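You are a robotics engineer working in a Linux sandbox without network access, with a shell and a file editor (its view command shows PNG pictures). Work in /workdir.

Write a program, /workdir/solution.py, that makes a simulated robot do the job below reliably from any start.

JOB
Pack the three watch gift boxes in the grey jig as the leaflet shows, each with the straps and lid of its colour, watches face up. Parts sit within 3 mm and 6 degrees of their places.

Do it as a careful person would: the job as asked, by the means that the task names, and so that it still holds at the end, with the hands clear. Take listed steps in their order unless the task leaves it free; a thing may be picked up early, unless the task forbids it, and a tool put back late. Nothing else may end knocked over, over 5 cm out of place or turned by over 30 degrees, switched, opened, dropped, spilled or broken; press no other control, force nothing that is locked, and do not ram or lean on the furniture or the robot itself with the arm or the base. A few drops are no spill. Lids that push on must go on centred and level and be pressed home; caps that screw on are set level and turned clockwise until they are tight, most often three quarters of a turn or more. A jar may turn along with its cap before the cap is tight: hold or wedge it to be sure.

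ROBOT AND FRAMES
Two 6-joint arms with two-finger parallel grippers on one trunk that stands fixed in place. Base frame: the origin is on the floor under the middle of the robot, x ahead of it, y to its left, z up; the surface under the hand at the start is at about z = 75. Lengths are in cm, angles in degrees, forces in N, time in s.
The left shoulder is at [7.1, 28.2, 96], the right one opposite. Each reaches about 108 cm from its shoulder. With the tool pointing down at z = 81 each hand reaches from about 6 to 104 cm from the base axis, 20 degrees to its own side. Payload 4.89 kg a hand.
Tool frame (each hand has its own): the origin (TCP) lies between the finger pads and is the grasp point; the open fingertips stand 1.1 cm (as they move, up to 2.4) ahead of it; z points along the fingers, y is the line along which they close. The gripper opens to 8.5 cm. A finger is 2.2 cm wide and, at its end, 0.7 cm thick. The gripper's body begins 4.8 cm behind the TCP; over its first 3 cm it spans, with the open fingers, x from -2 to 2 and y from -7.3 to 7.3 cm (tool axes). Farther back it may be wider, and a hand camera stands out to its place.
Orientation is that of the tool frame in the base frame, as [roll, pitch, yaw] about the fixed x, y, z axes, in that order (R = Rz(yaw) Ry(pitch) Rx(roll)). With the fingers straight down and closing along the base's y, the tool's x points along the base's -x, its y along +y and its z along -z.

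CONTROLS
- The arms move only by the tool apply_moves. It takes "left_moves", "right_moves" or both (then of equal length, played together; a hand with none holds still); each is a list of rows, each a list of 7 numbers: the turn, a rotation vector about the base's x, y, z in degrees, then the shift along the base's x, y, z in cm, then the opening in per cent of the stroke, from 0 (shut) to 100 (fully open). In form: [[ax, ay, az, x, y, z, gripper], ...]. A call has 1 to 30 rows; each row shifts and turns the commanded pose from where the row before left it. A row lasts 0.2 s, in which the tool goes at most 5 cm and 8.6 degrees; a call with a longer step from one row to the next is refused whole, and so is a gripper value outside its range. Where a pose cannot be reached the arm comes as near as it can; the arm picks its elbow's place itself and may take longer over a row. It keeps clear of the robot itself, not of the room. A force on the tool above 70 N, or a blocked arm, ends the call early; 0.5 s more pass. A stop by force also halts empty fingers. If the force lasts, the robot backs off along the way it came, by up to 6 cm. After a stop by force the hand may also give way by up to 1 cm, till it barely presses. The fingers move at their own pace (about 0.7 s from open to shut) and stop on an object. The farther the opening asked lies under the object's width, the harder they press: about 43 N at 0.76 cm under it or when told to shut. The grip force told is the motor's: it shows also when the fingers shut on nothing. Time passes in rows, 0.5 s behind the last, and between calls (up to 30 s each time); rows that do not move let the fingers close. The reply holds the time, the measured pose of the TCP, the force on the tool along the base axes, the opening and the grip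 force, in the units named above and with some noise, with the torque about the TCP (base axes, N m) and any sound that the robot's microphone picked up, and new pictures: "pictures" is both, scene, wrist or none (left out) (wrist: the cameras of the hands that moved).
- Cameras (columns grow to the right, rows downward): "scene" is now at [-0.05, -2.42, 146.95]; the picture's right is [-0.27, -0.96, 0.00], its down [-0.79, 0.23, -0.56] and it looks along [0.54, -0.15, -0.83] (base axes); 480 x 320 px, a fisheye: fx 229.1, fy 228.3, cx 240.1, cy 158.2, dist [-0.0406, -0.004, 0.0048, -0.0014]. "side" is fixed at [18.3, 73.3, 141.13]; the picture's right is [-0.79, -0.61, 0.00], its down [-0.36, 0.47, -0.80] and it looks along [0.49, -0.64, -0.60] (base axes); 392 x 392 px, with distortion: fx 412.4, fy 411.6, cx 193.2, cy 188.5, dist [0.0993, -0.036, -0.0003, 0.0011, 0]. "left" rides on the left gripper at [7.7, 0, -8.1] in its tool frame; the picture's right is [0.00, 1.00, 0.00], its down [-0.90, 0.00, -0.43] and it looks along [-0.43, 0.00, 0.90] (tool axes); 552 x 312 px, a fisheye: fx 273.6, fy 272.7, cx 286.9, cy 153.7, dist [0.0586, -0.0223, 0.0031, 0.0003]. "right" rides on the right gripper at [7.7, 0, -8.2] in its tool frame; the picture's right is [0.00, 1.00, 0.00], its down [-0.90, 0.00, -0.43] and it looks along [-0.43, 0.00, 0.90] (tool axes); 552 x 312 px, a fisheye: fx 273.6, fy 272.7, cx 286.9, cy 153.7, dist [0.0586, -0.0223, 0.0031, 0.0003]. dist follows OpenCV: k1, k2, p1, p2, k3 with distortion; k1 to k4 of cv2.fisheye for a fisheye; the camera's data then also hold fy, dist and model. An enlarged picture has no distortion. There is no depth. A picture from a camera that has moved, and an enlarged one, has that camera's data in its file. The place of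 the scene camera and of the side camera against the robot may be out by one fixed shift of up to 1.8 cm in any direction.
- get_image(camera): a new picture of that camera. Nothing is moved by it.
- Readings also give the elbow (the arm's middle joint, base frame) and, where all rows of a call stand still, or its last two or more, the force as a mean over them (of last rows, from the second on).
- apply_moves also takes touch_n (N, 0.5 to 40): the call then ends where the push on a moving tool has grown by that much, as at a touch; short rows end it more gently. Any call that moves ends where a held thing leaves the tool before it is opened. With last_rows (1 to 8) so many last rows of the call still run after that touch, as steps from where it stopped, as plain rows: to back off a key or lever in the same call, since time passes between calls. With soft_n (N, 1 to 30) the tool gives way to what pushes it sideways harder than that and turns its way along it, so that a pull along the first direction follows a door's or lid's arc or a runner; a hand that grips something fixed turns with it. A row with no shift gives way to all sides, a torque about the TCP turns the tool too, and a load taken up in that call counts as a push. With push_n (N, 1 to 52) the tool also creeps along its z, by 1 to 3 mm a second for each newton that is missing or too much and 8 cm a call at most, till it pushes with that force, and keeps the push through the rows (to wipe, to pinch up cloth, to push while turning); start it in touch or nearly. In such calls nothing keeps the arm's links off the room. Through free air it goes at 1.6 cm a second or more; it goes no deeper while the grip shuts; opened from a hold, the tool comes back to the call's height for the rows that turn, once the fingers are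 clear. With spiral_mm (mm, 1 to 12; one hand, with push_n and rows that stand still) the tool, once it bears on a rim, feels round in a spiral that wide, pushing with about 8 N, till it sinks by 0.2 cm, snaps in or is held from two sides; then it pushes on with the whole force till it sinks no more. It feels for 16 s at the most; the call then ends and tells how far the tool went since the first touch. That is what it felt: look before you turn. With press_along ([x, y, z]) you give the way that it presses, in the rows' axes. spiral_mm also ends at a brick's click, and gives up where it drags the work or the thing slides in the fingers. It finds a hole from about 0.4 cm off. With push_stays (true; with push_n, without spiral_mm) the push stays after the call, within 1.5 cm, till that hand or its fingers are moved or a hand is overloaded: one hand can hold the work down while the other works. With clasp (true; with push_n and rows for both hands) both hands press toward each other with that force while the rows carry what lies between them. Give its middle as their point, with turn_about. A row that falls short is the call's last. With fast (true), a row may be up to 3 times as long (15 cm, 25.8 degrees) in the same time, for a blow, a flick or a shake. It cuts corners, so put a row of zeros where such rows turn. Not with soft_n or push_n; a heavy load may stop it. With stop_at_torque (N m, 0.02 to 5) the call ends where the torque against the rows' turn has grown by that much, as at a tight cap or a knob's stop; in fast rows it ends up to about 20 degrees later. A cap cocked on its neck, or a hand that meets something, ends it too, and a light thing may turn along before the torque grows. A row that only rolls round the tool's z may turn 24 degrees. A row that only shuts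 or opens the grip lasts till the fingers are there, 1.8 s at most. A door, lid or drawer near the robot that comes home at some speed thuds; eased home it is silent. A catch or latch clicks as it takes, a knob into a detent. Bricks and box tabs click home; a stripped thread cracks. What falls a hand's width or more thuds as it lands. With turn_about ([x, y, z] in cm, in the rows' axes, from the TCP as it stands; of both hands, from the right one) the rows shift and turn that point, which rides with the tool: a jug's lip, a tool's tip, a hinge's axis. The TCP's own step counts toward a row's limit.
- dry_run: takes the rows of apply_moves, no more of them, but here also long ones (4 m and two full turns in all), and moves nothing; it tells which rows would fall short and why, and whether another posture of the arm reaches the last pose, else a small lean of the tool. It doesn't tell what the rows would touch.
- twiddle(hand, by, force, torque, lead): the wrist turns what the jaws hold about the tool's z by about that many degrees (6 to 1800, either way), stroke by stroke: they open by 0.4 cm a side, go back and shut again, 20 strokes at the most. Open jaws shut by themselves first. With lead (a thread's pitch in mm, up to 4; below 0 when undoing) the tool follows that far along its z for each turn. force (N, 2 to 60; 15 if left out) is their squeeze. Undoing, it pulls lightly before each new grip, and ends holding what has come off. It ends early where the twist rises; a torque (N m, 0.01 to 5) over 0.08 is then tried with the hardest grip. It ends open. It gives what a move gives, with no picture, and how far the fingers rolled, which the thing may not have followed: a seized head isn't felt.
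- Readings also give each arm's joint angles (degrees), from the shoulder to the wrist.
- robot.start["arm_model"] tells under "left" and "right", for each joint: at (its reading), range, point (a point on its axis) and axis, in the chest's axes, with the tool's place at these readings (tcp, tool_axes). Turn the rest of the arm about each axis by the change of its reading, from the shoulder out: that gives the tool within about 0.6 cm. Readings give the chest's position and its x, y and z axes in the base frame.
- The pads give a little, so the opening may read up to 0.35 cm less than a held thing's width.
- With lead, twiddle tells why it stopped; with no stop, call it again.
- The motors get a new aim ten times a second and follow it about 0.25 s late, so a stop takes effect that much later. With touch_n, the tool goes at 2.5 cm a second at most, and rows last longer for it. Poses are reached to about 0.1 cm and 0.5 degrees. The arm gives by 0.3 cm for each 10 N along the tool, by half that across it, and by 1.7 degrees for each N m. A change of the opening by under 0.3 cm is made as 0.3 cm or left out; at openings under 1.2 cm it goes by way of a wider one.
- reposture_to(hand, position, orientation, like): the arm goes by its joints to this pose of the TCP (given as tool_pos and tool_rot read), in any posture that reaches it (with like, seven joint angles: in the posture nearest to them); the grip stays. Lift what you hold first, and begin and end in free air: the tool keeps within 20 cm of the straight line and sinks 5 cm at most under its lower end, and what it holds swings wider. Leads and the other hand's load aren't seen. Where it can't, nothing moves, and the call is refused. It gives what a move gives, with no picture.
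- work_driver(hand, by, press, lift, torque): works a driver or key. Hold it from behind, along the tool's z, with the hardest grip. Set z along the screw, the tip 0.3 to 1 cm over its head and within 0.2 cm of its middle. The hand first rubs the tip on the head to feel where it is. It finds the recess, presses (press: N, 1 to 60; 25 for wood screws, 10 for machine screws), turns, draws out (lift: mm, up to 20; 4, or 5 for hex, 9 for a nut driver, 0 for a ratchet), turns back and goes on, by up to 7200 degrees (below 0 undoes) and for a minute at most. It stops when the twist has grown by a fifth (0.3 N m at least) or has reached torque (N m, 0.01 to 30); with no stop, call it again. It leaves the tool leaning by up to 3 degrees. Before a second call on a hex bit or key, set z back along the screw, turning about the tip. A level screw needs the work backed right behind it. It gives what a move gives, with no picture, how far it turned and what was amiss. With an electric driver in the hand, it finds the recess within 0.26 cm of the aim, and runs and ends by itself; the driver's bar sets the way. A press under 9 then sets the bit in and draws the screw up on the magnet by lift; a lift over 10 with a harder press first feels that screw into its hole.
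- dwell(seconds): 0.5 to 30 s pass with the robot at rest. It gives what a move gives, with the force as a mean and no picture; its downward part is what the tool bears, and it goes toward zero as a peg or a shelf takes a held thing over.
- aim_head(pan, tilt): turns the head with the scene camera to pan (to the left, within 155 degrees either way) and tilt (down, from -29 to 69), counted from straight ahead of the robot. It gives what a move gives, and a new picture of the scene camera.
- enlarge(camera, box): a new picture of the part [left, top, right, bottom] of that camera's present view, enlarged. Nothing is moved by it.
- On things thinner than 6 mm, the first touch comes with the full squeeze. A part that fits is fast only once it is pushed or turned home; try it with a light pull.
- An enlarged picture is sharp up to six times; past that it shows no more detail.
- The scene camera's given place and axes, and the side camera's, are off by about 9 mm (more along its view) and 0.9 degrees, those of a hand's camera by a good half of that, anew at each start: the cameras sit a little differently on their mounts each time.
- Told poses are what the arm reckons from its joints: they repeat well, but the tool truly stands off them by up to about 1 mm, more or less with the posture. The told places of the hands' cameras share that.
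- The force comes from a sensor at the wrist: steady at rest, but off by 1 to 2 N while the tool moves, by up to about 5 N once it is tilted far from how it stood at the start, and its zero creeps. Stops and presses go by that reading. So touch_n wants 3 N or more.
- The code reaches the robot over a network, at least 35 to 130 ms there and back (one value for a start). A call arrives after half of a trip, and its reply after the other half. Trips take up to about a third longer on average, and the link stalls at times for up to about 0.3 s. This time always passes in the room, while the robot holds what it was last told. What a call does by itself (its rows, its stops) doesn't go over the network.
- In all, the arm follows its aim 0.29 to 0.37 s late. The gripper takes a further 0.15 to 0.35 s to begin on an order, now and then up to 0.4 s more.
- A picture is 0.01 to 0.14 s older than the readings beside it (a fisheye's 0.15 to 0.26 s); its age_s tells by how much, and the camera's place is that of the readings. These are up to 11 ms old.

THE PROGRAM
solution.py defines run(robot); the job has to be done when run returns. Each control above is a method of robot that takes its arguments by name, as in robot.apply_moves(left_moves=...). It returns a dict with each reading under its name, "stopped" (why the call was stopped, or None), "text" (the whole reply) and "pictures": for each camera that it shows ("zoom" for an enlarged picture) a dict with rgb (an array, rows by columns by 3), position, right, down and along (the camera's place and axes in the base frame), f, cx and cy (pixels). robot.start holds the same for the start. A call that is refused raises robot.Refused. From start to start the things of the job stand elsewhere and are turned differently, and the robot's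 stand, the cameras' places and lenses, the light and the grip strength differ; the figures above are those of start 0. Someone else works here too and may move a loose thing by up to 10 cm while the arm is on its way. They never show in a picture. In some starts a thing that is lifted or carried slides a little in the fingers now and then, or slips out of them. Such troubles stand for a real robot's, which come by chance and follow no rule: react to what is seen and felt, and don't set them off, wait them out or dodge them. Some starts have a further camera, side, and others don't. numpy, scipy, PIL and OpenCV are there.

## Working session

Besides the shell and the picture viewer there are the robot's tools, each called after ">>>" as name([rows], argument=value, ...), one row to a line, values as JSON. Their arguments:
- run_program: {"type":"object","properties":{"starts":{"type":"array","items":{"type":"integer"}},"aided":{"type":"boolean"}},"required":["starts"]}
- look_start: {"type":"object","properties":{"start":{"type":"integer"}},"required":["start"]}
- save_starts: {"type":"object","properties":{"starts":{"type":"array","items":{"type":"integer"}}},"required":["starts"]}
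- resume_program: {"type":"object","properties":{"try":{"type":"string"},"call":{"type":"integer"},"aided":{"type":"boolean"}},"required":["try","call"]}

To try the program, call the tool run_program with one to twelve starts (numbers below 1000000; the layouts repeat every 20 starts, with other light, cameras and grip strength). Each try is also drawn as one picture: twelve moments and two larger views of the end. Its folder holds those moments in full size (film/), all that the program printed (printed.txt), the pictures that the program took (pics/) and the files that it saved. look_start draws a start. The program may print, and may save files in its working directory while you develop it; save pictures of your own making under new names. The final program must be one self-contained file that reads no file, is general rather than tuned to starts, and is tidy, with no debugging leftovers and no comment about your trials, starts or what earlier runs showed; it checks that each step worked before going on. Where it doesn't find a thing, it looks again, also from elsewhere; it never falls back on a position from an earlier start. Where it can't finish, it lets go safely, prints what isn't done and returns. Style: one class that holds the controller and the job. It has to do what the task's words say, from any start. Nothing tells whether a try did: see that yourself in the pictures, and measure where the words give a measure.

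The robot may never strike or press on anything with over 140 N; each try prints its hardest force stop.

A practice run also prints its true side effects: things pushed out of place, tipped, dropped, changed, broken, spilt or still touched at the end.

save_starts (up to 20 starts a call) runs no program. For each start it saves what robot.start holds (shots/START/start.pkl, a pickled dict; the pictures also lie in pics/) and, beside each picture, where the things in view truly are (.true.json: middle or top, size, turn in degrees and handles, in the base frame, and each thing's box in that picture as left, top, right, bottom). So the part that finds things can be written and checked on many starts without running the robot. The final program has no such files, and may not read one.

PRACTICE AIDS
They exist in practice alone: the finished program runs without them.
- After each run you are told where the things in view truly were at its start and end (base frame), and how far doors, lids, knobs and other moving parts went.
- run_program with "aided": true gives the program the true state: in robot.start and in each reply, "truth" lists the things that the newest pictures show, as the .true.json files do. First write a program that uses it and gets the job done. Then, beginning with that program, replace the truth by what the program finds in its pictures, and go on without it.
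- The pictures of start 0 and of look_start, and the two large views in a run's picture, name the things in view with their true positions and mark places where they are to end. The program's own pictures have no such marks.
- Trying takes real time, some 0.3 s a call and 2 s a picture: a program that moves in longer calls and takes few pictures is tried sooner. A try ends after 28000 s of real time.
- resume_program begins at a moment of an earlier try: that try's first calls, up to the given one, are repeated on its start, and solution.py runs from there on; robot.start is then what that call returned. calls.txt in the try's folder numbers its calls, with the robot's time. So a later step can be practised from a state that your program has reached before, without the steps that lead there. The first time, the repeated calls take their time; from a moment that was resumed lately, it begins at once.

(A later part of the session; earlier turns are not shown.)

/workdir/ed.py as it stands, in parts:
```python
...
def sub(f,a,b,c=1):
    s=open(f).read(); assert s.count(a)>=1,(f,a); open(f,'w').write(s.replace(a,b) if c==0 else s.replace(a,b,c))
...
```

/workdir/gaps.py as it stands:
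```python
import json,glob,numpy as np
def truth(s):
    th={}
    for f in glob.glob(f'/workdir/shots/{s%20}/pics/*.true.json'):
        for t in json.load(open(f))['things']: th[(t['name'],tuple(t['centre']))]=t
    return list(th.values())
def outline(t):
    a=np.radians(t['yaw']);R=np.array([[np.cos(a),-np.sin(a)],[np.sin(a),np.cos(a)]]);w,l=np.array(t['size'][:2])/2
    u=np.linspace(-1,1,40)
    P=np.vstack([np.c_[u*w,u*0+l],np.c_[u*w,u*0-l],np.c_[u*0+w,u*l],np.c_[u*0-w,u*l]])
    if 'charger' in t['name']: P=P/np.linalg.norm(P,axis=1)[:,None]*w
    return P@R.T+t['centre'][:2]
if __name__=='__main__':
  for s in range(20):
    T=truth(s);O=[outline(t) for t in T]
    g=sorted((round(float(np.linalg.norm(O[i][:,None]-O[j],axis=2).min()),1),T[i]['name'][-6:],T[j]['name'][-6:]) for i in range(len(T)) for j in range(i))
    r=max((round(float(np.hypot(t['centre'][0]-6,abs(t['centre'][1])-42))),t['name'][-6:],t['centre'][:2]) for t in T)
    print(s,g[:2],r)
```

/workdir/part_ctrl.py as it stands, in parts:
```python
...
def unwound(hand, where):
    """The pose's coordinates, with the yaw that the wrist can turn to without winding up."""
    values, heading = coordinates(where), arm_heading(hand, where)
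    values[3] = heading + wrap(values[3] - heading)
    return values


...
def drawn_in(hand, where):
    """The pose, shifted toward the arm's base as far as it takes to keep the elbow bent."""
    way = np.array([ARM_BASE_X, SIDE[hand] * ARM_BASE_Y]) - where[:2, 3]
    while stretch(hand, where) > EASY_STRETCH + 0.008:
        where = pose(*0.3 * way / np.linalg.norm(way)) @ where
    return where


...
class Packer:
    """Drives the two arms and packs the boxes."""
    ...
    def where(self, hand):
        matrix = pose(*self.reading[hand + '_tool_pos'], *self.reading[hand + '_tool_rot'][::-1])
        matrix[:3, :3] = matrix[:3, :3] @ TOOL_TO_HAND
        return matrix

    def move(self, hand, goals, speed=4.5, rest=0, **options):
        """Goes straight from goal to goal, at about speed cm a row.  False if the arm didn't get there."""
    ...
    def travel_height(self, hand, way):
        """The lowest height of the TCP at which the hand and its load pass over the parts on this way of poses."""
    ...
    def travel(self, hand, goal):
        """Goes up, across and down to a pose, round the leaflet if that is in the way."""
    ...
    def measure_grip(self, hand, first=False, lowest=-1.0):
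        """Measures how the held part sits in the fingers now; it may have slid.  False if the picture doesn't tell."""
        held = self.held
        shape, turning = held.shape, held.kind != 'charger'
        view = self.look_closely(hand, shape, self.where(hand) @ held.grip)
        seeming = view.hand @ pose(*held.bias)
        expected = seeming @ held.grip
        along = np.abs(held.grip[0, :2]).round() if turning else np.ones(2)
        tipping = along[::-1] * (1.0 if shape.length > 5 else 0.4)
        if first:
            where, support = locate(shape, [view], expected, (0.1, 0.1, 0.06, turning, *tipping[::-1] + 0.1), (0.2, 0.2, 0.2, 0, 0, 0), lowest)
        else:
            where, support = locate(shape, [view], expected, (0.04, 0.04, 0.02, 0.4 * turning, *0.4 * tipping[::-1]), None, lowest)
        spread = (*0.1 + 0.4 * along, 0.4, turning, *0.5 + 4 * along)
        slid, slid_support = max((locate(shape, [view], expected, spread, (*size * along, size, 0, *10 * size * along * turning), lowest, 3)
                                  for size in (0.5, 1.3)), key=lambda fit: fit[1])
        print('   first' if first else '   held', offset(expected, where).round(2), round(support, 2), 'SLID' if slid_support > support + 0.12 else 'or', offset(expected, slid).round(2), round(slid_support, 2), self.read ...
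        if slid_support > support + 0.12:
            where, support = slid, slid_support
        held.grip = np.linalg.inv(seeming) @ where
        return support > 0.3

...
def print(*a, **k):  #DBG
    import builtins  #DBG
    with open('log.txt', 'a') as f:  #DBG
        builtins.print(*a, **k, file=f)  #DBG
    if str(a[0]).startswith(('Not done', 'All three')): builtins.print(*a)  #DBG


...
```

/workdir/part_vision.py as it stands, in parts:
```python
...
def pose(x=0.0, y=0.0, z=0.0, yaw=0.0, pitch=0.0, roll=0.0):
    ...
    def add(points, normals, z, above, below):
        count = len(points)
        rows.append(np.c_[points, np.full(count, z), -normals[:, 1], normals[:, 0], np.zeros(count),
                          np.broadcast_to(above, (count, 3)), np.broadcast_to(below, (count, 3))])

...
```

```bash
cd /workdir && cat part_find.py; cat drops.py; cat build.py; cat stats.py
```

```text
# ---------------------------------------------------------------- finding things

def top_view(views, names, z, middle, half_size, cell):
    """The materials on a level square as seen from above, and a last layer that tells which cells show."""
    steps = np.arange(-half_size, half_size + cell / 2, cell)
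    points = corners(middle[0] + steps, middle[1] + steps, (z,)).reshape(len(steps), len(steps), 3)
    total, weight = np.zeros(points.shape[:2] + (len(names),), np.float32), np.zeros(points.shape[:2], np.float32)
    for view in views:
        sight = view.camera[:3, 3] - points
        steep = shows(view, points) * (sight[..., 2] / np.linalg.norm(sight, axis=2)) ** 12
        amounts = materials(view, points)
        total += np.stack([amounts[name] for name in names], -1) * steep[..., None]
        weight += steep
    layers = np.dstack([total / np.maximum(weight, 1e-9)[..., None], weight > 0]).astype(np.float32)
    return SimpleNamespace(layers=layers, points=points, cell=cell)


def rectangles(top, inner, border, yaws):
    """For each yaw: the layers' means inside a rectangle at each cell and in a border round it."""
    size = len(top.layers)
    inner = np.array([2 * int(side / top.cell / 2) + 1 for side in inner[::-1]])
    outer = inner + 2 * int(border / top.cell)
    for yaw in yaws:
        turn = cv2.getRotationMatrix2D(((size - 1) / 2,) * 2, -yaw, 1.0)
        turned = cv2.warpAffine(top.layers, turn, (size, size))
        inside, both = (cv2.boxFilter(turned, -1, tuple(k), normalize=False, borderType=cv2.BORDER_CONSTANT)
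                        for k in (inner, outer))
        means = inside / inner.prod(), (both - inside) / (outer.prod() - inner.prod())
        yield yaw, *(cv2.warpAffine(m, turn, (size, size), flags=cv2.WARP_INVERSE_MAP | cv2.INTER_LINEAR) for m in means)


def peaks(scores_by_yaw, points, span, least):
    """The peaks in layers of scores, given for each yaw, as (layer, x, y, yaw), best first."""
    best = turns = None
    for yaw, scores in scores_by_yaw:
        if best is None:
            best, turns = scores, np.full(scores.shape, float(yaw))
        turns[scores > best] = yaw
        best = np.maximum(best, scores)
    cells = np.argwhere((best == maximum_filter(best, (span, span, 1))) & (best > least))
    return [(k, *points[i, j, :2], turns[i, j, k]) for i, j, k in sorted(cells, key=lambda cell: -best[tuple(cell)])]


def best_rectangles(top, inner, border, yaws, rate, least):
    """The peaks of rate(inside, border), which gives some layers of scores."""
    scores = ((yaw, rate(inside, around)) for yaw, inside, around in rectangles(top, inner, border, yaws))
    return peaks(scores, top.points, int(min(inner) / top.cell), least)


def edge_field(image):
    """The edges in an image as complex numbers of length up to 1, whose angle is twice that of the edge's normal."""
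    along_rows, along_columns = np.gradient(cv2.GaussianBlur(image, (0, 0), 1.0), axis=(0, 1))
    field = ((along_rows + 1j * along_columns) ** 2).sum(2)
    return field / (np.abs(field) + 0.05)


def top_edges(shape):
    return (shape.above[:, 2] == 1) & (shape.below[:, 2] == -1) | (shape.points[:, 2] == shape.rim)


def best_outlines(view, shape, floor, middle, radius, yaws, least):
    """The peaks of how well the picture's edges run along those on the top of a shape that lies at this height."""
    cell = 0.2 if shape.length > 5 else 0.13
    steps = np.arange(-radius - shape.length / 2, radius + shape.length / 2, cell)
    points = corners(middle[0] + steps, middle[1] + steps, (floor + shape.height,)).reshape(len(steps), len(steps), 3)
    blur = 0.5 * cell * pixels_per_cm(view, points[len(steps) // 2])
    image = sample(cv2.GaussianBlur(np.sqrt(view.rgb + np.float32(20)), (0, 0), blur), project(view, points))
    field = edge_field(image) * shows(view, points)
    used = top_edges(shape)
    half = int(np.hypot(shape.length, shape.width) / 2 / cell) + 1

    def scores(yaw):
        kernel = np.zeros((2 * half + 1,) * 2, np.complex64)
        cells = np.rint(carry(pose(yaw=yaw), shape.points[used])[:, :2] / cell).astype(int) + half
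        np.add.at(kernel, tuple(cells.T), -(carry(pose(yaw=yaw), shape.tangents[used]) @ (1, 1j, 0)) ** 2 / used.sum())
        return sum(cv2.filter2D(part(field).copy(), -1, part(kernel).copy()) for part in (np.real, np.imag))[..., None]

    return peaks(((yaw, scores(yaw)) for yaw in yaws), points, int(0.7 * shape.width / cell), least)


def find_fixtures(views):
    """The rough poses of the jig and of the leaflet behind it, or None."""
    top = top_view(views, ['green'], TABLE_Z + 0.3, (68, 0), 60, 0.4)

    def like_jig(inside, around):
        return around[..., :1] - 2 * inside[..., :1] - (1 - inside[..., 1:])

    def like_leaflet(inside, around):
        return around[..., :1] / np.maximum(around[..., 1:], 0.5) - 2 * inside[..., :1] - (inside[..., 1:] < 0.5)

    for _, x, y, yaw in best_rectangles(top, (15.4, 28.9), 2.0, range(-30, 31, 2), like_jig, 0.45)[:1]:
        jig = pose(x, y, TABLE_Z, yaw) @ pose(PLATE_SHIFT)
        for _, x, y, yaw in best_rectangles(top, (5.0, 42.0), 1.6, range(-30, 31, 2), like_leaflet, 0.2):
            if 9 < x - jig[0, 3] < 32 and abs(y - jig[1, 3]) < 25:
                return jig, pose(x, y, TABLE_Z, yaw) @ pose(-2.5)
    return None


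def leaflet_block(leaflet):
    points = np.vstack([corners((0, 1.35 * LEAFLET_LEAN), (-LEAFLET_HALF_WIDTH, LEAFLET_HALF_WIDTH), (0,)),
                        corners((LEAFLET_LEAN,), (-LEAFLET_HALF_WIDTH, LEAFLET_HALF_WIDTH), (LEAFLET_HEIGHT,))])
    return carry(leaflet, points)


def ways_round(kind):
    """The turns that leave a part's outline much as it is, but not its face."""
    return {'straps': (0, 180), 'inlay': (0, 180), 'watch': (0, 180, 90, 270)}.get(kind, (0,))


def examine(view, kinds, guess):
    """Which of these kinds of part lies flat about here, and exactly how.  None if none of them fits."""
    parts = []
    for kind in kinds:
        shape = SHAPES[kind]
        ranges = (1.2, 1.2, 0, 9, 0, 0) if shape.length > 5 else (0.6, 0.6, 0, 15 * (kind == 'watch'), 0, 0)
        spread = (0.3, 0.3, 0.15, 5 * (kind != 'charger'), 0, 0)
        for turn in ways_round(kind):
            if has_colour(view, kind, guess @ pose(yaw=turn), 0.7):
                parts.append(judge(view, kind, *locate(shape, [view], guess @ pose(yaw=turn), spread, ranges, tries=1)))
        if any(part and part.score > 1.4 for part in parts):
            break
    return max(filter(None, parts), key=lambda part: part.score, default=None)


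def has_colour(view, kind, where, leniency=1.0, lying='upright'):
    """Whether the top at this pose shows a colour that such a part has."""
    shape = LYING[lying][kind]

    def amount(material):
        return share(view, shape, where, material) / leniency

    if kind == 'watch':
        return amount('neutral') + amount('blue') > 0.8
    if kind == 'charger' or kind == 'straps' and lying != 'upright':
        return amount('white') > 0.7
    return tint(view, shape, where) in (('brown',) if kind == 'inlay' else COLOURS)


def judge(view, kind, where, support, lying='upright'):
    """The part with a score, if the picture bears out its colour, edges and pattern at this pose."""
    shape = LYING[lying][kind]
    plain = kind == 'bottom' or lying != 'upright'
    if support < (0.45 if plain else 0.25) or shows(view, carry(where, shape.face[::5, ::5])).mean() < 0.85:
        return None
    if plain:
        printed = SHAPES['lid' if kind == 'bottom' else kind]
        match = 0.7 - max(0, *(pattern_match(view, printed, where @ pose(z=shape.height - printed.height, yaw=turn))
                               for turn in ways_round(kind)))
        match -= 0.5 * share(view, shape, where, 'white') * (kind == 'bottom')
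    else:
        match = pattern_match(view, shape, where)
        if kind == 'watch':
            match = min(match, pattern_match(view, WATCH_CYAN, where, (-1, 0.5, 0.5))) + 0.1
    if kind == 'charger':
        match = max(match, support)
    if match < 0.5 or share(view, shape, where, 'green') > 0.12 or not has_colour(view, kind, where, lying=lying):
        return None
    return SimpleNamespace(kind=kind, colour=tint(view, shape, where) if kind in COLOURED else None, lying=lying, shape=shape,
                           pose=where, score=support + match, support=support, match=match, flat=True)


def find_parts(view, middle, radius, floor):
    """The parts that show whole in this picture, within radius of a point and lying flat at this height."""
    top = top_view([view], ('neutral', 'pink', 'blue', 'brown'), floor + 1.5, middle, radius + 7, 0.25)

    def long_part(inside, around):
        contrast = inside - around - (1 - around[..., 4:])
        pale = np.maximum(contrast[..., :1], 0) * np.float32([0, 1, 1, 1])
        return (contrast[..., :4] + pale) * (inside[..., :4] > 0.2)

    guesses = [(('inlay', 'lid', 'straps', 'bottom'), x, y, yaw)
               for _, x, y, yaw in best_rectangles(top, (11.8, 5.2), 1.0, range(0, 180, 6), long_part, 0.4)]
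    for kind, yaws in (('charger', (0,)), ('watch', range(0, 180, 12))):
        guesses += [((kind,), x, y, yaw)
                    for _, x, y, yaw in best_outlines(view, SHAPES[kind], floor, middle, radius, yaws, 0.3)[:12]]
    parts = []
    for kinds, x, y, yaw in guesses:
        if np.hypot(x - middle[0], y - middle[1]) < radius and not any(covers(part, (x, y)) for part in parts):
            parts += filter(None, [examine(view, kinds, pose(x, y, floor, yaw))])
    return parts


STEEPEST = 48


def height_map(things, middle, floor, hollow):
    """A function that gives the height of what is known to lie under points; with hollow, open boxes are empty."""
    cell, count = 0.1, 500
    steps = (np.arange(count) - count / 2) * cell
    grid = corners(middle[0] + steps, middle[1] + steps, (floor,))
    heights = np.full(len(grid), floor, np.float32)
    for shape, where in things:
        x, y, _ = carry(np.linalg.inv(where), grid).T
        aside = outline_distance(x - shape.middle, y, shape.length / 2, shape.width / 2, shape.radius)
        inside = (aside < 0) & ~((aside < -0.15) & (hollow and shape is SHAPES['bottom']))
        heights[inside] = np.maximum(heights[inside], where[2, 3] + shape.height)
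    heights = heights.reshape(count, count).T.copy()
    return lambda points: np.maximum(sample(heights, (points[..., :2] - grid[0, :2]) / cell), floor)


def find_stray(views, kind, colour, lying, middle, radius, floor, things):
    """A fallen part near a point, which may lie askew or on other things, or None.

    Tries many poses at random, lets the likeliest creep toward the edges in the pictures and checks the best.
    """
    shape, random = LYING[lying][kind], np.random.default_rng(0)
    ground = height_map(things, middle, floor, kind not in ('bottom', 'lid'))
    edges = np.flatnonzero(top_edges(shape))
    edges = edges[np.linspace(0, len(edges) - 1, 48).astype(int)]
    patch = corners(np.linspace(-0.4, 0.4, 5) * shape.length, np.linspace(-0.35, 0.35, 3) * shape.width, (0,))
    if kind == 'straps' and lying != 'upright':
        colour = 'white'
    own = colour or {'inlay': 'brown', 'watch': 'black', 'charger': 'white'}[kind]
    size = np.degrees([2 / shape.length, 4 / shape.length, 4 / shape.width])

    def placed(trials, points):
        turns = Rotation.from_euler('ZYX', trials[:, 3:], degrees=True).as_matrix().astype(np.float32)
        return (turns @ np.float32(points - (0, 0, shape.height)).T).transpose(0, 2, 1) + np.float32(trials[:, None, :3])

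    def is_known(places):
        twins = np.reshape([where[:2, 3] for other, where in things if other is SHAPES[kind]], (-1, 2))
        return (np.linalg.norm(places[:, None, :2] - twins, axis=2) < 0.8).any(1)

    def fields(view, blur):
        scale = 1 / (blur * pixels_per_cm(view, np.array([[*middle, floor]])))
        image = cv2.GaussianBlur(np.sqrt(view.rgb + np.float32(20)), (0, 0), 0.5 / scale)
        field = edge_field(cv2.warpAffine(image, np.eye(2, 3) * scale, np.int32(np.array(image.shape[1::-1]) * scale)))
        return view, scale, np.float32(np.dstack([field.real, field.imag]))

    def rate(trials, maps):
        points, ends = placed(trials, shape.points[edges]), placed(trials, shape.points[edges] + 0.1 * shape.tangents[edges])
        tops, undersides = placed(trials, patch + (0, 0, shape.height)), placed(trials, patch)
        scores = -np.clip(ground(undersides) - undersides[..., 2] - 0.45, 0, 1).mean(1) - is_known(trials)
        scores -= np.cos(np.radians(trials[:, 4:])).prod(1) < np.cos(np.radians(STEEPEST))
        for view, scale, field in maps:
            pixels = project(view, points)
            along = (project(view, ends) - pixels) @ (1j, 1)
            response = -(sample(field, pixels * scale) @ (1, 1j) * np.conj(along / (np.abs(along) + 1e-9)) ** 2).real
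            amounts = materials(view, tops)
            scores += ((response * shows(view, points)).mean(1) + 0.2 * (amounts[own] - amounts['green']).mean(1)) / len(maps)
        return scores

    def distinct(trials, scores, count):
        order = np.argsort(-scores)
        cells = np.rint(trials[order][:, [0, 1, 3]] / (1.2, 1.2, 20))
        return trials[order[np.sort(np.unique(cells, axis=0, return_index=True)[1])[:count]]]

    maps = [fields(view, 0.3 if shape.length > 5 else 0.15) for view in views]
    seeds = []
    for _ in range(12):
        trials = np.c_[middle + random.uniform(-radius, radius, (10000, 2)), np.zeros(10000), random.uniform(0, 360, 10000),
                       random.normal(0, (8, 12) if shape.length > 5 else 15, (10000, 2))]
        undersides = placed(trials, patch)
        trials[:, 2] = (ground(undersides) - undersides[..., 2]).max(1)
        seeds.append(distinct(trials, rate(trials, maps[:1]), 500))
    trials = np.vstack(seeds)
    for blur, count, rounds in ((0.3, 300, 4), (0.2, 100, 8), (0.12, 30, 16), (0.06, 12, 16)):
        blur *= 1.0 if shape.length > 5 else 0.6
        maps = [fields(view, blur) for view in views]
        trials = distinct(trials, rate(trials, maps), count)
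        for _ in range(rounds):
            steps = random.normal(0, blur, (len(trials), 30, 6)) * np.r_[1, 1, 2, size] * random.uniform(0, 2, (1, 30, 1))
            steps[:, 0] = 0
            brood = trials[:, None] + steps
            trials = brood[np.arange(len(trials)), rate(brood.reshape(-1, 6), maps).reshape(-1, 30).argmax(1)]
    parts = []
    for values in distinct(trials, rate(trials, maps), 8):
        for turn in ways_round(kind) if lying == 'upright' else (0,):
            guess = pose(*values) @ pose(z=-shape.height, yaw=turn)
            where, support = locate(shape, views, guess, (0.3, 0.3, 0.3, 3 * (kind != 'charger'), 5, 5), (0.4, 0.4, 0, 0, 0, 0), tries=2)
            undersides = carry(where, patch)
            if (ground(undersides) - undersides[:, 2]).mean() < 0.6 and not is_known(where[None, :3, 3]).any():
                parts += [judge(view, kind, where, support, lying) for view in views]
    part = max((part for part in parts if part and (part.colour == colour or colour == 'white')), key=lambda part: part.score, default=None)
    if part:
        part.flat = bool(np.abs(carry(part.pose, patch)[:, 2] - floor).max() < 0.3)
    return part


def distance_to(part, points):
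    """How far points lie outside a part's outline, seen from above."""
    shape = part.shape
    local = (np.asarray(points)[..., :2] - part.pose[:2, 3]) @ part.pose[:2, :2]
    return outline_distance(local[..., 0], local[..., 1], shape.length / 2, shape.width / 2, shape.radius)


def covers(part, point):
    return distance_to(part, point) < 0
# practice harness: lets go of parts on the way, mostly over other things
_aim, _find = Packer.aim, Packer.find
DROPPED = set()
COLLECT = True
def aim(self, hand, nest):
    key = (self.held.kind, nest.colour)
    rng = np.random.default_rng(int(self.reading['t'] * 10))
    if key in DROPPED:
        return _aim(self, hand, nest)
    DROPPED.add(key)
    goal = self.hand_pose_for(hand, self.seat_of(hand, nest, self.held.kind))
    a, b = unwound(hand, self.where(hand)), unwound(hand, goal)
    a[2] = b[2] = self.travel_height(hand)
    ts = np.linspace(0, 1, 40); things = self.things(hand)
    def over(t):
        P = carry(pose(*(a + t * (b - a))), self.load_points()) * (1, 1, 0)
        return clearance(P, things) < -0.5
    hard = [t for t in ts if over(t)]
    t = rng.choice(hard if hard else ts); L = np.linalg.norm((b - a)[:2])
    at = lambda u: drawn_in(hand, pose(*(a + np.clip(u, 0, 1) * (b - a))))
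    self.travel(hand, at(t - 2.5 / L))
    self.opening[hand] = SHAPES[self.held.kind].width + 1.2
    self.move(hand, [at(t + 5 / L)], speed=3.5, rest=2)
    print('   DROP stray', key, at(t)[:3, 3].round(1))
    return False
Packer.aim = aim
import sys
s=''.join(open(f'/workdir/part_{n}.py').read() for n in('vision','find','ctrl'))
if 'dbg' not in sys.argv:
    s='\n'.join(l for l in s.split('\n') if '#DBG' not in l)
    while '\n\n\n\n' in s: s=s.replace('\n\n\n\n','\n\n\n')
for a in sys.argv[1:]:
    if a.endswith('.py'): s=s[:s.index('def run(robot):')]+open(a).read()+'\n\n'+s[s.index('def run(robot):'):]
open('/workdir/solution.py','w').write(s); compile(s,'solution.py','exec')
"""stats.py RUNPREFIX...: unusual events and per-kind statistics of debug logs"""
import re,sys,glob,numpy as np
np.set_printoptions(suppress=True,precision=2,linewidth=200)
S={}
vec=lambda s:[np.array(m.replace(',',' ').split(),float) for m in re.findall(r'\[([-\d. ,e]+)\]',re.sub(r'\[v\d+\]','',s))]
def short(l): return re.sub(r'([ \[]-?)0\.',r'\1.',re.sub(r' +',' ',re.sub(r' *\[v(\d+)\]',r' v\1',l)).replace('[ ','[').replace(' ]',']')).strip()[:150]
for d in sorted(sum((glob.glob(f'runs/{a}*') for a in sys.argv[1:] if a[0]!='-'),[])):
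    L=open(d+'/log.txt').read().splitlines(); ev=[]; head=''; prev=None; nd=0
    for l in L:
        m=re.match(r'(bottom|straps|inlay|watch|charger|lid) (\w+) ([\d.]+)$',l)
        if m:
            kind=m[1]; head=f'{m[1]} {m[2]} {float(m[3]):.0f}'; nd=0
            if prev==m.group(1,2): ev.append('AGAIN '+head)
            prev=m.group(1,2); continue
        for key in ('inspect','down','held','first','base'):
            if re.search(r'\b'+key+r' \[',l):
                v=vec(l)[-1 if key=='base' else 0]; su=re.search(r'\] ([\d.]+)',l)
                S.setdefault((key,kind),[]).append(np.r_[v,float(su[1]) if su else 0])
        if 'down [' in l:
            nd+=1
            if nd>1: ev.append(head+': try %d '%nd+short(l)[:60])
        if re.search(r'STOP|SHORT|refused|moved|not there|put back|round \[|SLID|Not done|nudge|stray|Trace',l) or len(re.findall(r'\[v\d+\]',l))>6 and head: ev.append(head+': '+short(l))
    print('==',d[5:],L[-1][-60:],head); [print('  ',e) for e in ev if '-q' not in sys.argv]
if '-s' in sys.argv:
  for k in sorted(S):
    A=np.array(S[k]); print(*k,len(A),'med',np.median(A,0),'sd',A.std(0)[:-1],'minsup %.2f'%A[:,-1].min())
```

```bash
cd /workdir && cat ed.py tour.py tfind2.py rv.py sv.py mkres.py; ls runs | cut -c1-3 | uniq -c
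```

```text
V,F,C='part_vision.py','part_find.py','part_ctrl.py'
def sub(f,a,b,c=1):
    s=open(f).read(); assert s.count(a)>=1,(f,a); open(f,'w').write(s.replace(a,b) if c==0 else s.replace(a,b,c))
def between(f,a,b,new):
    """replace from the start of a up to (not including) b"""
    s=open(f).read(); i=s.index(a); j=s.index(b,i+len(a)) if b else len(s); open(f,'w').write(s[:i]+new+s[j:])
from rv import *
from gaps import truth
import re,ast,time
def hovers(R):
    out=[]
    for m in re.finditer(r'\[v(\d+)\] HOVER (\w+) (\[.*?\])',open(R.dir+'/log.txt').read()):
        n,kind,(x,y,z,yaw)=int(m[1]),m[2],ast.literal_eval(m[3])
        t=min(truth(R.start),key=lambda t:np.hypot(t['centre'][0]-x,t['centre'][1]-y))
        known=np.hypot(t['centre'][0]-x,t['centre'][1]-y)<1
        col=[c for c in COLOURS if c in t['name']] if known else ['blue']*(kind=='lid')
        out.append((n,kind,col[0] if col else None,pose(x,y,z,yaw)))
    return out
def one(name):
    R=Run(name); rows=[]
    for n,kind,col,T in hovers(R):
        v=R.view(n); p=R.packer(n); t0=time.time()
        f=[q for q in find_parts(v,T[:2,3],10,p.floor) if np.linalg.norm(q.pose[:2,3]-T[:2,3])<2]
        if not f or (f[0].kind,f[0].colour)!=(kind,col): print(name,n,kind,col,'MISS',[(q.kind,q.colour,round(q.score,2)) for q in f]); continue
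        q=f[0]; w,s=locate(SHAPES[kind],[v],q.pose,(.2,.2,.3,kind!='charger',0,0))
        o=offset(T,w); o[3]=0 if kind=='charger' else wrap(o[3]*(2 if kind in('lid','bottom') else 1))
        if abs(o[3])>4 or np.hypot(*o[:2])>.45: print(name,n,kind,col,'OFF',o[:4])
        rows.append((kind,col,w[2,3]-p.jig[v.name][2,3],q.support,q.match,time.time()-t0))
    return rows
if __name__=='__main__':
    from multiprocessing import Pool
    cv2.setNumThreads(1)
    with Pool(2) as P: rows=sum(P.map(one,[d[5:] for d in sorted(glob.glob('runs/'+(sys.argv[1:] or ['013'])[0]+'*'))]),[])
    for k in sorted({r[:2] for r in rows},key=str):
        a=np.array([r[2:] for r in rows if r[:2]==k]); print(k,len(a),'z %.2f+-%.2f'%(np.median(a[:,0]),a[:,0].std()),'support min %.2f med %.2f'%(a[:,1].min(),np.median(a[:,1])),'match min %.2f med %.2f'%(a[:,2].min(),np.median(a[:,2])),'%.1fs'%a[:,3].mean())
from rv import *
from gaps import truth
import time
def check(R,ns):
    T=truth(R.start); hit={i:[] for i in range(len(T))}; extra=[]; t0=time.time()
    for n in ns:
        v=R.view(n); p=R.packer(30)
        for q in find_parts(v,carry(v.hand,(4,0,0))[:2],30,p.floor):
            if not p.on_table(q.pose[:3,3]): continue
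            d=[np.hypot(*(q.pose[:2,3]-t['centre'][:2])) for t in T]; i=int(np.argmin(d)); nm=T[i]['name']
            ok=d[i]<1 and {'straps':'strap'}.get(q.kind,q.kind) in nm and (not q.colour or q.colour in nm)
            dy=wrap(coordinates(q.pose)[3]-T[i]['yaw']-90)
            if ok and q.kind in('straps','inlay','watch') and abs(dy)>8: ok=False
            if not ok and d[i]>2.5 and q.score>1.3 and (q.kind,q.colour) in (('lid','blue'),('charger',None)): continue
            if ok: hit[i].append(round(q.score,2))
            else: extra.append((n,q.kind,q.colour,*q.pose[:2,3].round(1).tolist(),round(q.support,2),round(q.match,2),nm if d[i]<4 else ''))
    print(R.dir[-12:],'%.1fs/view'%((time.time()-t0)/len(ns)),'missed',[(T[i]['name'],T[i]['centre'][:2]) for i in hit if not hit[i]],'hits',sum(map(len,hit.values())),'weakest',sorted(max(h) for h in hit.values() if h)[:3])
    for e in extra: print('  ',e)
def one(name):
    R=Run(name)
    if R.rec[-1].get('gain') is None:
        g={}
        for h,cs in (('left',(18,19,20)),('right',(13,14,15))):
            grey = carry(R.packer(20).jig[h], corners(np.linspace(-5, 5, 20), np.linspace(-13, 13, 40), (PLATE_HEIGHT,)))
            g[h]=white_gain(np.vstack([sample(v.rgb, project(v, grey[shows(v, grey)])) for v in map(R.view,cs)]))
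        R.gain=g
    first=[n for n in range(13,30) if R.rec[n]['view']['name']=='left'][0]
    check(R,list(range(1,13))+[first]); sys.stdout.flush()
if __name__=='__main__':
    from multiprocessing import Pool
    cv2.setNumThreads(1)
    with Pool(2) as P: P.map(one,[d[5:] for a in sys.argv[1:] for d in sorted(glob.glob('runs/'+a+'*'))],1)
"""Loads the views of a debug run."""
import pickle,glob,sys,json,os
sys.path.insert(0,'/workdir')
import solution as S
from solution import *
from mont import mont
np.set_printoptions(suppress=True,linewidth=200,precision=2)
del print
class Run:
    gain=None
    def __init__(s,name):
        s.dir=glob.glob(f'/workdir/runs/{name}*')[0]; s.rec=[None]; s.fs={h:1 for h in HANDS}
        with open(s.dir+'/views.pkl','rb') as f:
            while True:
                try: s.rec.append(pickle.load(f))
                except EOFError: break
        for q in s.rec[1:]:
            for p in q['loose']+[q['held']]:
                if p: p.lying=getattr(p,'lying','upright'); p.shape=LYING[p.lying][p.kind]
        s.pics=[None]+sorted(glob.glob(s.dir+'/pics/*_zoom.png'),key=lambda f:int(os.path.basename(f).split('_')[0]))
        s.start=int(s.dir.split('start')[-1].split('_')[0])
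    def __len__(s): return min(len(s.rec),len(s.pics))
    def packer(s,n):
        r=s.rec[n]; last=s.rec[-1]; p=object.__new__(Packer)
        p.gain=s.gain or last.get('gain') or {h:np.ones(3,np.float32) for h in HANDS}; p.focus={h:s.fs[h]*last.get('focus',dict(left=1,right=1))[h] for h in HANDS}; p.correction=last['correction']; p.jig=last['jig']; p.leaflet=last['leaflet']; p.nests=r['nests']; p.held=r['held']; p.loose=r['loose']; p.active=r['view']['name']; p.refusals=[]; p.opening={h:r['view']['gap'] for h in HANDS}; vars(p).update(r.get('more',{}))
        p.floor=np.mean([j[2,3] for j in p.jig.values()]) if p.jig else 75.
        return p
    def view(s,n):
        rgb=cv2.imread(s.pics[n])[:,:,::-1].copy()
        v=SimpleNamespace(**s.rec[n]['view']); v.rgb=rgb; v.told_f=getattr(v,'told_f',v.f); v.smooth=cv2.GaussianBlur(rgb,(0,0),1.0); s.packer(n).register(v); return v
def show(v,g=1): 
    im=(255*(v.rgb[:,:,::-1]/255)**g).astype(np.uint8).copy()
    c,_=cv2.findContours((v.clear<128).astype(np.uint8),0,1);cv2.drawContours(im,c,-1,(0,255,255),1);return im
def classes(v):
    col={'green':(0,90,0),'blue':(255,60,0),'pink':(180,100,255),'brown':(0,130,200),'white':(255,255,255),'black':(0,0,0)}
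    Y,X=np.indices(v.rgb.shape[:2]); P=carry(v.camera,np.dstack([(X-v.centre[0])/v.f,(Y-v.centre[1])/v.f,X*0+1])*10); m=materials(v,P)
    return np.clip(sum(m[k][...,None]*np.array(c) for k,c in col.items()),0,255).astype(np.uint8)
def draw(im,v,shape,T,col=(0,0,255),k=1):
    s=carry(np.linalg.inv(T),v.camera[:3,3])-shape.points
    seen=((s*shape.above).sum(1)>0)!=((s*shape.below).sum(1)>0)
    for u in project(v,carry(T,shape.points[seen])):
        u=(u+.5)*k-.5
        if abs(u).max()<5000: cv2.circle(im,(int(round(u[0]*8)),int(round(u[1]*8))),8,col,-1,cv2.LINE_AA,3)
def tpose(t): return pose(*t['centre'][:2],t['centre'][2]-t['size'][2]/2,t['yaw']+90)
def rect(v,T,z,hx,hy,s=0.01,grid=.5):
    # top view in the part's frame: x up, y left
    X,Y=np.meshgrid(np.arange(hx,-hx,-s),np.arange(hy,-hy,-s),indexing='ij')
    im=sample(v.rgb,project(v,carry(T,np.stack([X,Y,X*0+z],-1))))[:,:,::-1]
    im=(255*(im/255)**.6).astype(np.uint8).copy()
    if grid:
        for x in np.arange(-np.floor(hx),hx,grid):
            r=int(round((hx-x)/s)); im[min(r,len(im)-1),::5]=(0,0,255); cv2.putText(im,'%g'%x,(0,r),0,.4,(0,255,255))
        for y in np.arange(-np.floor(hy),hy,grid):
            k=int(round((hy-y)/s)); im[::5,min(k,im.shape[1]-1)]=(0,0,255); cv2.putText(im,'%g'%y,(k,10),0,.4,(0,255,255))
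    return im
def recal(r,fs=0):
    last=r.rec[-1]
    for first in (13,19):
        views=[r.view(n) for n in range(first,first+6)]; hand=views[0].name; jig=last['jig'][hand]; c0=last['correction'][hand]
        scene=lambda p:[(SimpleNamespace(**{**vars(v),'camera':v.told@c0@pose(*p[:6]),'f':v.f*(1+p[9]/100)}),jig@pose(p[6],p[7],0,p[8])) for v in views]
        p,s=fit_edges(JIG,scene,np.zeros(10),np.r_[np.ones(9),fs],(0.08,0.05,0.04,0.03))
        r.fs[hand]=1+p[9]/100; last['correction'][hand]=c0@pose(*p[:6]); last['jig'][hand]=jig@pose(p[6],p[7],0,p[8])
    return r
def kind_of(t):
    return next((k for k,w in dict(bottom='bottom',straps='strap',inlay='inlay',watch='smartwatch',charger='charger',lid='lid').items() if w in t['name']),None)
def true_pose(r,n,t):
    """truth in the arm's frame"""
    j=r.rec[-1]['jig'][r.rec[n]['view']['name']]
    d=j[:3,3]-np.r_[np.round(j[:2,3]/2.5)*2.5,75]
    k=kind_of(t); T=tpose(t); T[2,3]=t['foot_top_z'][0]
    return pose(*d)@T
"""sv.py RUN n n n ...: montage of views with held/loose outlines"""
from rv import *
r=Run(sys.argv[1]); ims=[]; plain='-p' in sys.argv
for n in [int(a) for a in sys.argv[2:] if a[0]!='-']:
    v=r.view(n); p=r.packer(n); im=show(v,.75)
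    if not plain:
        if p.held: draw(im,v,p.held.shape,v.hand@pose(*getattr(p.held,'bias',(0,0,0)))@p.held.grip)
        for q in p.loose: draw(im,v,q.shape,q.pose,(255,255,0))
    cv2.putText(im,str(n),(8,24),0,.8,(0,0,255),2); ims.append(im)
w=min(len(ims),4 if len(ims) in(4,7,8) or len(ims)>9 else 3)
while len(ims)%w: ims.append(ims[0]*0)
M=np.vstack([np.hstack(ims[i:i+w]) for i in range(0,len(ims),w)])
s=min(1,1500/M.shape[1]); cv2.imwrite('v.png',cv2.resize(M,None,fx=s,fy=s,interpolation=cv2.INTER_AREA))
"""mkres.py RUN VIEW codefile: builds a solution.py that restores the state at a view and runs test(p); prints the call to resume at"""
import sys,os,pickle,base64,subprocess
subprocess.run('python3 build.py dbg',shell=True)
from rv import *
r=Run(sys.argv[1]); n=int(sys.argv[2]); rec=r.rec[n]
calls=[l.split() for l in open(r.dir+'/calls.txt')]
k=[int(c[0]) for c in calls if c[-1]=='enlarge'][n-1]
st={a:rec[a] for a in ('held','jig','leaflet','nests','gain','focus','correction','loose')}
st['mount']={h:next(np.linalg.inv(q['view']['hand'])@q['view']['told'] for q in r.rec[1:] if q['view']['name']==h) for h in HANDS}
st['active']=rec['view']['name']; st['floor']=np.mean([j[2,3] for j in rec['jig'].values()])
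st.update(rec.get('more',{}))
for q in st['loose']+[st['held']]:
    if q: q.shape=None
s=open('solution.py').read(); s=s[:s.index('def run(robot):')]
s+=open(sys.argv[3]).read()+f'''

def run(robot):
    import pickle,base64
    robot.start['pictures']={{h:robot.get_image(camera=h)['pictures'][h] for h in HANDS}}
    p=Packer(robot); vars(p).update(pickle.loads(base64.b64decode({base64.b64encode(pickle.dumps(st))!r})))
    for q in p.loose+[p.held]:
        if q: q.shape=LYING[q.lying][q.kind]
    if p.held: p.opening[p.active]=p.held.width-SQUEEZE
    test(p)
'''
open('solution.py','w').write(s); print('resume',os.path.basename(r.dir),'call',k-1)
      1 002
      1 003
      1 004
      1 005
      1 006
      3 007
      1 008
      1 009
      1 010
      2 011
      6 013
      3 014
      1 015
      4 016
      1 017
      2 018
      2 019
      6 020
```

```bash
cd /workdir && export OMP_NUM_THREADS=1 && cat > e4.py <<'EOF'
from ed import *
sub(C,"""        along = np.abs(held.grip[0, :2]).round() if turning else np.ones(2)
        tipping = along[::-1] * (1.0 if shape.length > 5 else 0.4)
""","""        along = 1 - np.abs(held.grip[1, :2]).round() if turning else np.ones(2)
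        tipping = along * (1.0 if shape.length > 5 else 0.4)
""")
sub(C,"*tipping[::-1] + 0.1)","*tipping + 0.1)")
sub(C,"*0.4 * tipping[::-1])","*0.4 * tipping)")
EOF
python3 e4.py && cat > drops.py <<'EOF'
# practice harness: lets go of each part once somewhere on its way
_aim, _travel = Packer.aim, Packer.travel
DROPPED = set()
def aim(self, hand, nest):
    key = (self.held.kind, nest.colour)
    rng = np.random.default_rng(int(self.reading['t'] * 10))
    if key in DROPPED or rng.random() < 0.35:
        DROPPED.add(key)
        return _aim(self, hand, nest)
    DROPPED.add(key)
    legs, start = [], self.where(hand)
    def record(h, goal):
        legs.append(goal); return True
    self.travel, self.measure_grip = record, lambda h: False
    _aim(self, hand, nest)
    del self.travel, self.measure_grip
    stops = [unwound(hand, p) for p in [start] + legs]
    lengths = np.array([np.linalg.norm((b - a)[:2]) + 1e-3 for a, b in zip(stops, stops[1:])])
    total = lengths.sum()
    s = total - rng.uniform(0, min(total, 22))
    k = int(np.searchsorted(np.cumsum(lengths), s))
    for goal in legs[:k]:
        self.travel(hand, goal)
    a, b, L = stops[k].copy(), stops[k + 1].copy(), lengths[k]
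    a[2] = b[2] = max(a[2], b[2], self.travel_height(hand, [pose(*v) for v in np.linspace(a, b, 20)]))
    t = (s - lengths[:k].sum()) / L
    at = lambda u: drawn_in(hand, pose(*(a + np.clip(u, 0, 1) * (b - a))))
    self.travel(hand, at(t - 2.5 / L))
    self.opening[hand] = self.held.width + 1.2
    self.move(hand, [at(t + 5 / L)], speed=3.5, rest=2)
    print('   DROP stray', key, at(t)[:3, 3].round(1))
    return False
Packer.aim = aim
EOF
python3 build.py dbg && time python3 tour.py 013 && time python3 tfind2.py 013
```

```text
013_start107 38 charger None MISS []
('bottom', 'black') 6 z -0.11+-0.04 support min 0.51 med 0.69 match min 0.68 med 0.70 0.4s
('bottom', 'blue') 6 z -0.08+-0.02 support min 0.71 med 0.73 match min 0.70 med 0.70 0.4s
('bottom', 'pink') 6 z -0.05+-0.03 support min 0.52 med 0.71 match min 0.67 med 0.69 0.4s
('charger', None) 17 z -0.01+-0.02 support min 0.64 med 0.90 match min 0.64 med 0.94 0.3s
('inlay', None) 18 z -0.04+-0.02 support min 0.79 med 0.90 match min 0.87 med 0.94 0.3s
('lid', 'black') 6 z -0.07+-0.05 support min 0.67 med 0.71 match min 0.93 med 0.94 0.2s
('lid', 'blue') 6 z -0.06+-0.02 support min 0.93 med 0.96 match min 0.94 med 0.94 0.2s
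('lid', 'pink') 6 z -0.04+-0.02 support min 0.94 med 0.96 match min 0.92 med 0.93 0.3s
('straps', 'black') 6 z -0.11+-0.01 support min 0.90 med 0.92 match min 0.93 med 0.93 0.3s
('straps', 'blue') 6 z -0.08+-0.02 support min 0.90 med 0.95 match min 0.92 med 0.93 0.3s
('straps', 'pink') 6 z -0.09+-0.01 support min 0.89 med 0.92 match min 0.93 med 0.93 0.4s
('watch', None) 18 z -0.03+-0.04 support min 0.49 med 0.73 match min 0.92 med 0.95 0.3s
013_start106 1.9s/view missed [] hits 42 weakest [1.32, 1.44, 1.49]
   (11, 'charger', None, 49.0, -22.1, 0.61, 0.61, '')
   (12, 'charger', None, 48.9, -22.1, 0.61, 0.63, '')
013_start104 2.0s/view missed [] hits 44 weakest [1.36, 1.48, 1.49]
013_start107 1.8s/view missed [] hits 39 weakest [1.38, 1.48, 1.48]
   (5, 'bottom', 'pink', 44.3, 32.5, 0.52, 0.7, 'pink box bottom')
   (7, 'charger', None, 55.4, -33.5, 0.6, 0.6, '')
   (8, 'charger', None, 55.6, -33.5, 0.52, 0.52, '')
   (11, 'charger', None, 55.5, -33.3, 0.56, 0.56, '')
013_start108 1.8s/view missed [] hits 49 weakest [1.36, 1.42, 1.53]
   (1, 'bottom', 'black', 74.7, 38.9, 0.64, 0.7, 'black box bottom')
   (6, 'bottom', 'blue', 73.5, 24.8, 0.51, 0.7, '')
   (6, 'bottom', 'pink', 72.6, 12.7, 0.47, 0.7, 'pink box lid')
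013_start110 1.7s/view missed [] hits 35 weakest [1.33, 1.46, 1.49]
013_start112 1.8s/view missed [] hits 48 weakest [1.43, 1.46, 1.54]
   (12, 'charger', None, 45.4, -12.3, 0.57, 0.57, '')
real	0m20.763s
user	0m36.759s
sys	0m0.625s

real	1m12.994s
user	2m17.228s
sys	0m4.587s
```

```bash
cd /workdir && export OMP_NUM_THREADS=1 && python3 sv.py 013_start107 38 37 -p; grep -a "v38\]" runs/013_start107*/log.txt
```

```text
   [v38] HOVER charger [44.3, -12.9, 75.0, -2.0] right (0, 0, 0) 0.0 True
```

View /workdir/v.png

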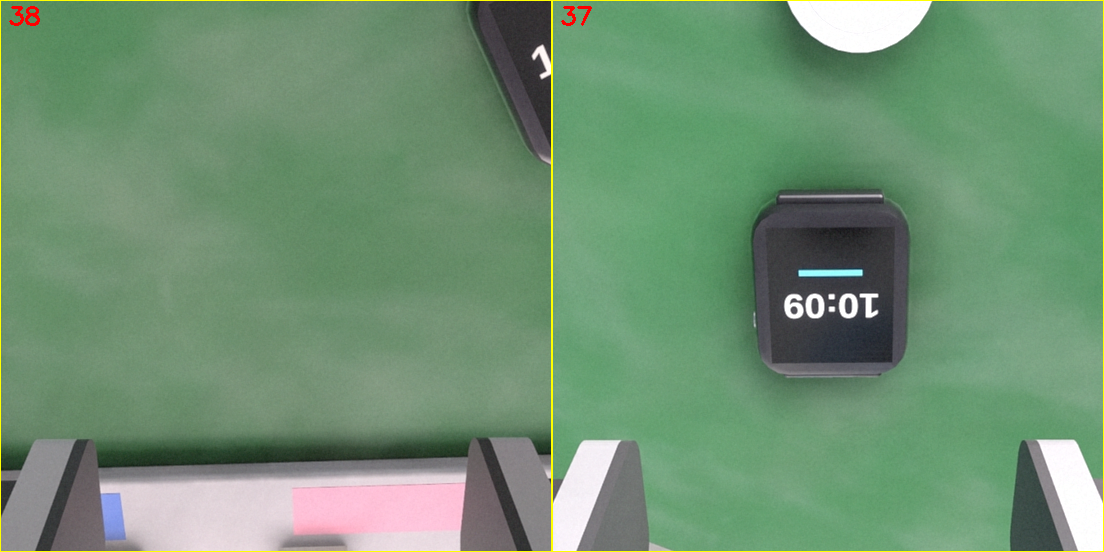

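>>> run_program(starts=[208,211], aided=true)

```text
start 208: the program ran to its end; ended at 2151 s after 999 calls; force stops 0; side effects: none; picture: runs/021_start208/film.png
truly, at the start (base frame, cm): black box bottom middle [76.5, 38.2, 75.9], turned -104.0 degrees; black strap pack middle [58.8, -48.5, 75.5], turned 177.0 degrees; brown box inlay middle [77.7, -30.7, 76.0], turned 8.0 degrees; finished smartwatch middle [49.5, 11.2, 75.6], turned 99.0 degrees; round white charger middle [56.3, -24.4, 75.5], turned -76.0 degrees; black box lid middle [59.8, 36.7, 76.2], turned 96.0 degrees; pink box bottom middle [47.4, 28.6, 75.9], turned 1.0 degrees; pink strap pack middle [63.5, -31.9, 75.5], turned -78.0 degrees; brown box inlay middle [68.8, -43.0, 76.0], turned -93.0 degrees; finished smartwatch middle [78.9, -13.0, 75.6], turned 100.0 degrees; round white charger middle [59.4, 12.7, 75.5], turned 71.0 degrees; pink box lid middle [74.8, 11.8, 76.2], turned -114.0 degrees; blue box bottom middle [49.7, -5.9, 75.9], turned 27.0 degrees; blue strap pack middle [49.0, -39.5, 75.5], turned -90.0 degrees; brown box inlay middle [77.9, -54.6, 76.0], turned 147.0 degrees; finished smartwatch middle [78.5, -19.5, 75.6], turned 19.0 degrees
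truly, at the end (base frame, cm): black box bottom middle [67.5, -0.4, 76.5], turned -90.0 degrees; black strap pack middle [67.5, -0.5, 76.3], turned -90.0 degrees; brown box inlay middle [67.5, -0.4, 77.8], turned -90.0 degrees; finished smartwatch middle [70.0, -19.5, 78.9], turned -89.0 degrees; round white charger middle [49.0, -39.4, 75.5], turned 67.0 degrees; black box lid middle [59.8, 36.7, 76.2], turned 96.0 degrees; pink box bottom middle [67.5, -10.0, 76.5], turned 90.0 degrees; pink strap pack middle [67.5, -10.0, 76.3], turned -89.0 degrees; brown box inlay middle [67.5, -19.5, 77.8], turned -89.0 degrees; finished smartwatch middle [69.9, -10.1, 78.9], turned -90.0 degrees; round white charger middle [59.4, 12.7, 75.5], turned 71.0 degrees; pink box lid middle [74.8, 11.8, 76.2], turned -114.0 degrees; blue box bottom middle [67.5, -19.5, 76.5], turned 90.0 degrees; blue strap pack middle [67.5, -19.4, 76.3], turned -90.0 degrees; brown box inlay middle [67.5, -10.1, 77.8], turned -90.0 degrees; finished smartwatch middle [69.9, -0.4, 78.9], turned -90.0 degrees
Not done: the charger of the black box
Not done: the charger of the pink box
Not done: the charger of the blue box
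Not done: the lid of the black box
Not done: the lid of the pink box
Not done: the lid of the blue box

start 211: the program ran to its end; ended at 1503 s after 880 calls; force stops 0; side effects: none; picture: runs/021_start211/film.png
truly, at the start (base frame, cm): black box bottom middle [55.7, 31.3, 75.9], turned -81.0 degrees; black strap pack middle [60.0, -47.3, 75.5], turned 172.0 degrees; brown box inlay middle [81.5, -22.0, 76.0], turned -92.0 degrees; finished smartwatch middle [55.0, -0.5, 75.6], turned -128.0 degrees; round white charger middle [54.6, 9.0, 75.5], turned 108.0 degrees; black box lid middle [88.4, 35.9, 76.2], turned 38.0 degrees; pink box bottom middle [56.8, 48.3, 75.9], turned 172.0 degrees; pink strap pack middle [59.7, -23.3, 75.5], turned -107.0 degrees; brown box inlay middle [75.7, -31.0, 76.0], turned -103.0 degrees; finished smartwatch middle [85.3, 4.1, 75.6], turned -10.0 degrees; round white charger middle [54.0, 21.3, 75.5], turned -122.0 degrees; pink box lid middle [73.3, 50.4, 76.2], turned -62.0 degrees; blue box bottom middle [62.3, 18.6, 75.9], turned 164.0 degrees; blue strap pack middle [58.8, -31.7, 75.5], turned 96.0 degrees; brown box inlay middle [82.1, -44.4, 76.0], turned -42.0 degrees; finished smartwatch middle [57.9, -15.0, 75.6], turned -104.0 degrees
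truly, at the end (base frame, cm): black box bottom middle [72.6, 9.5, 76.5], turned -90.0 degrees; black strap pack middle [72.6, 9.5, 76.3], turned -90.0 degrees; brown box inlay middle [72.6, -9.5, 77.8], turned -90.0 degrees; finished smartwatch middle [75.0, 9.5, 78.9], turned -90.0 degrees; round white charger middle [69.6, 9.6, 78.9], turned 125.0 degrees; black box lid middle [72.6, 9.6, 78.7], turned 90.0 degrees; pink box bottom middle [72.4, 0.0, 76.5], turned 90.0 degrees; pink strap pack middle [72.4, 0.1, 76.3], turned -88.0 degrees; brown box inlay middle [72.4, 0.0, 77.8], turned -90.0 degrees; finished smartwatch middle [75.0, -9.5, 78.9], turned -90.0 degrees; round white charger middle [69.6, -9.4, 78.9], turned -123.0 degrees; pink box lid middle [72.4, 0.0, 78.7], turned -90.0 degrees; blue box bottom middle [72.6, -9.5, 76.5], turned 90.0 degrees; blue strap pack middle [72.7, -9.4, 76.3], turned -90.0 degrees; brown box inlay middle [72.6, 9.6, 77.8], turned -90.0 degrees; finished smartwatch middle [74.8, 0.1, 78.9], turned -90.0 degrees
All three boxes are packed.
```

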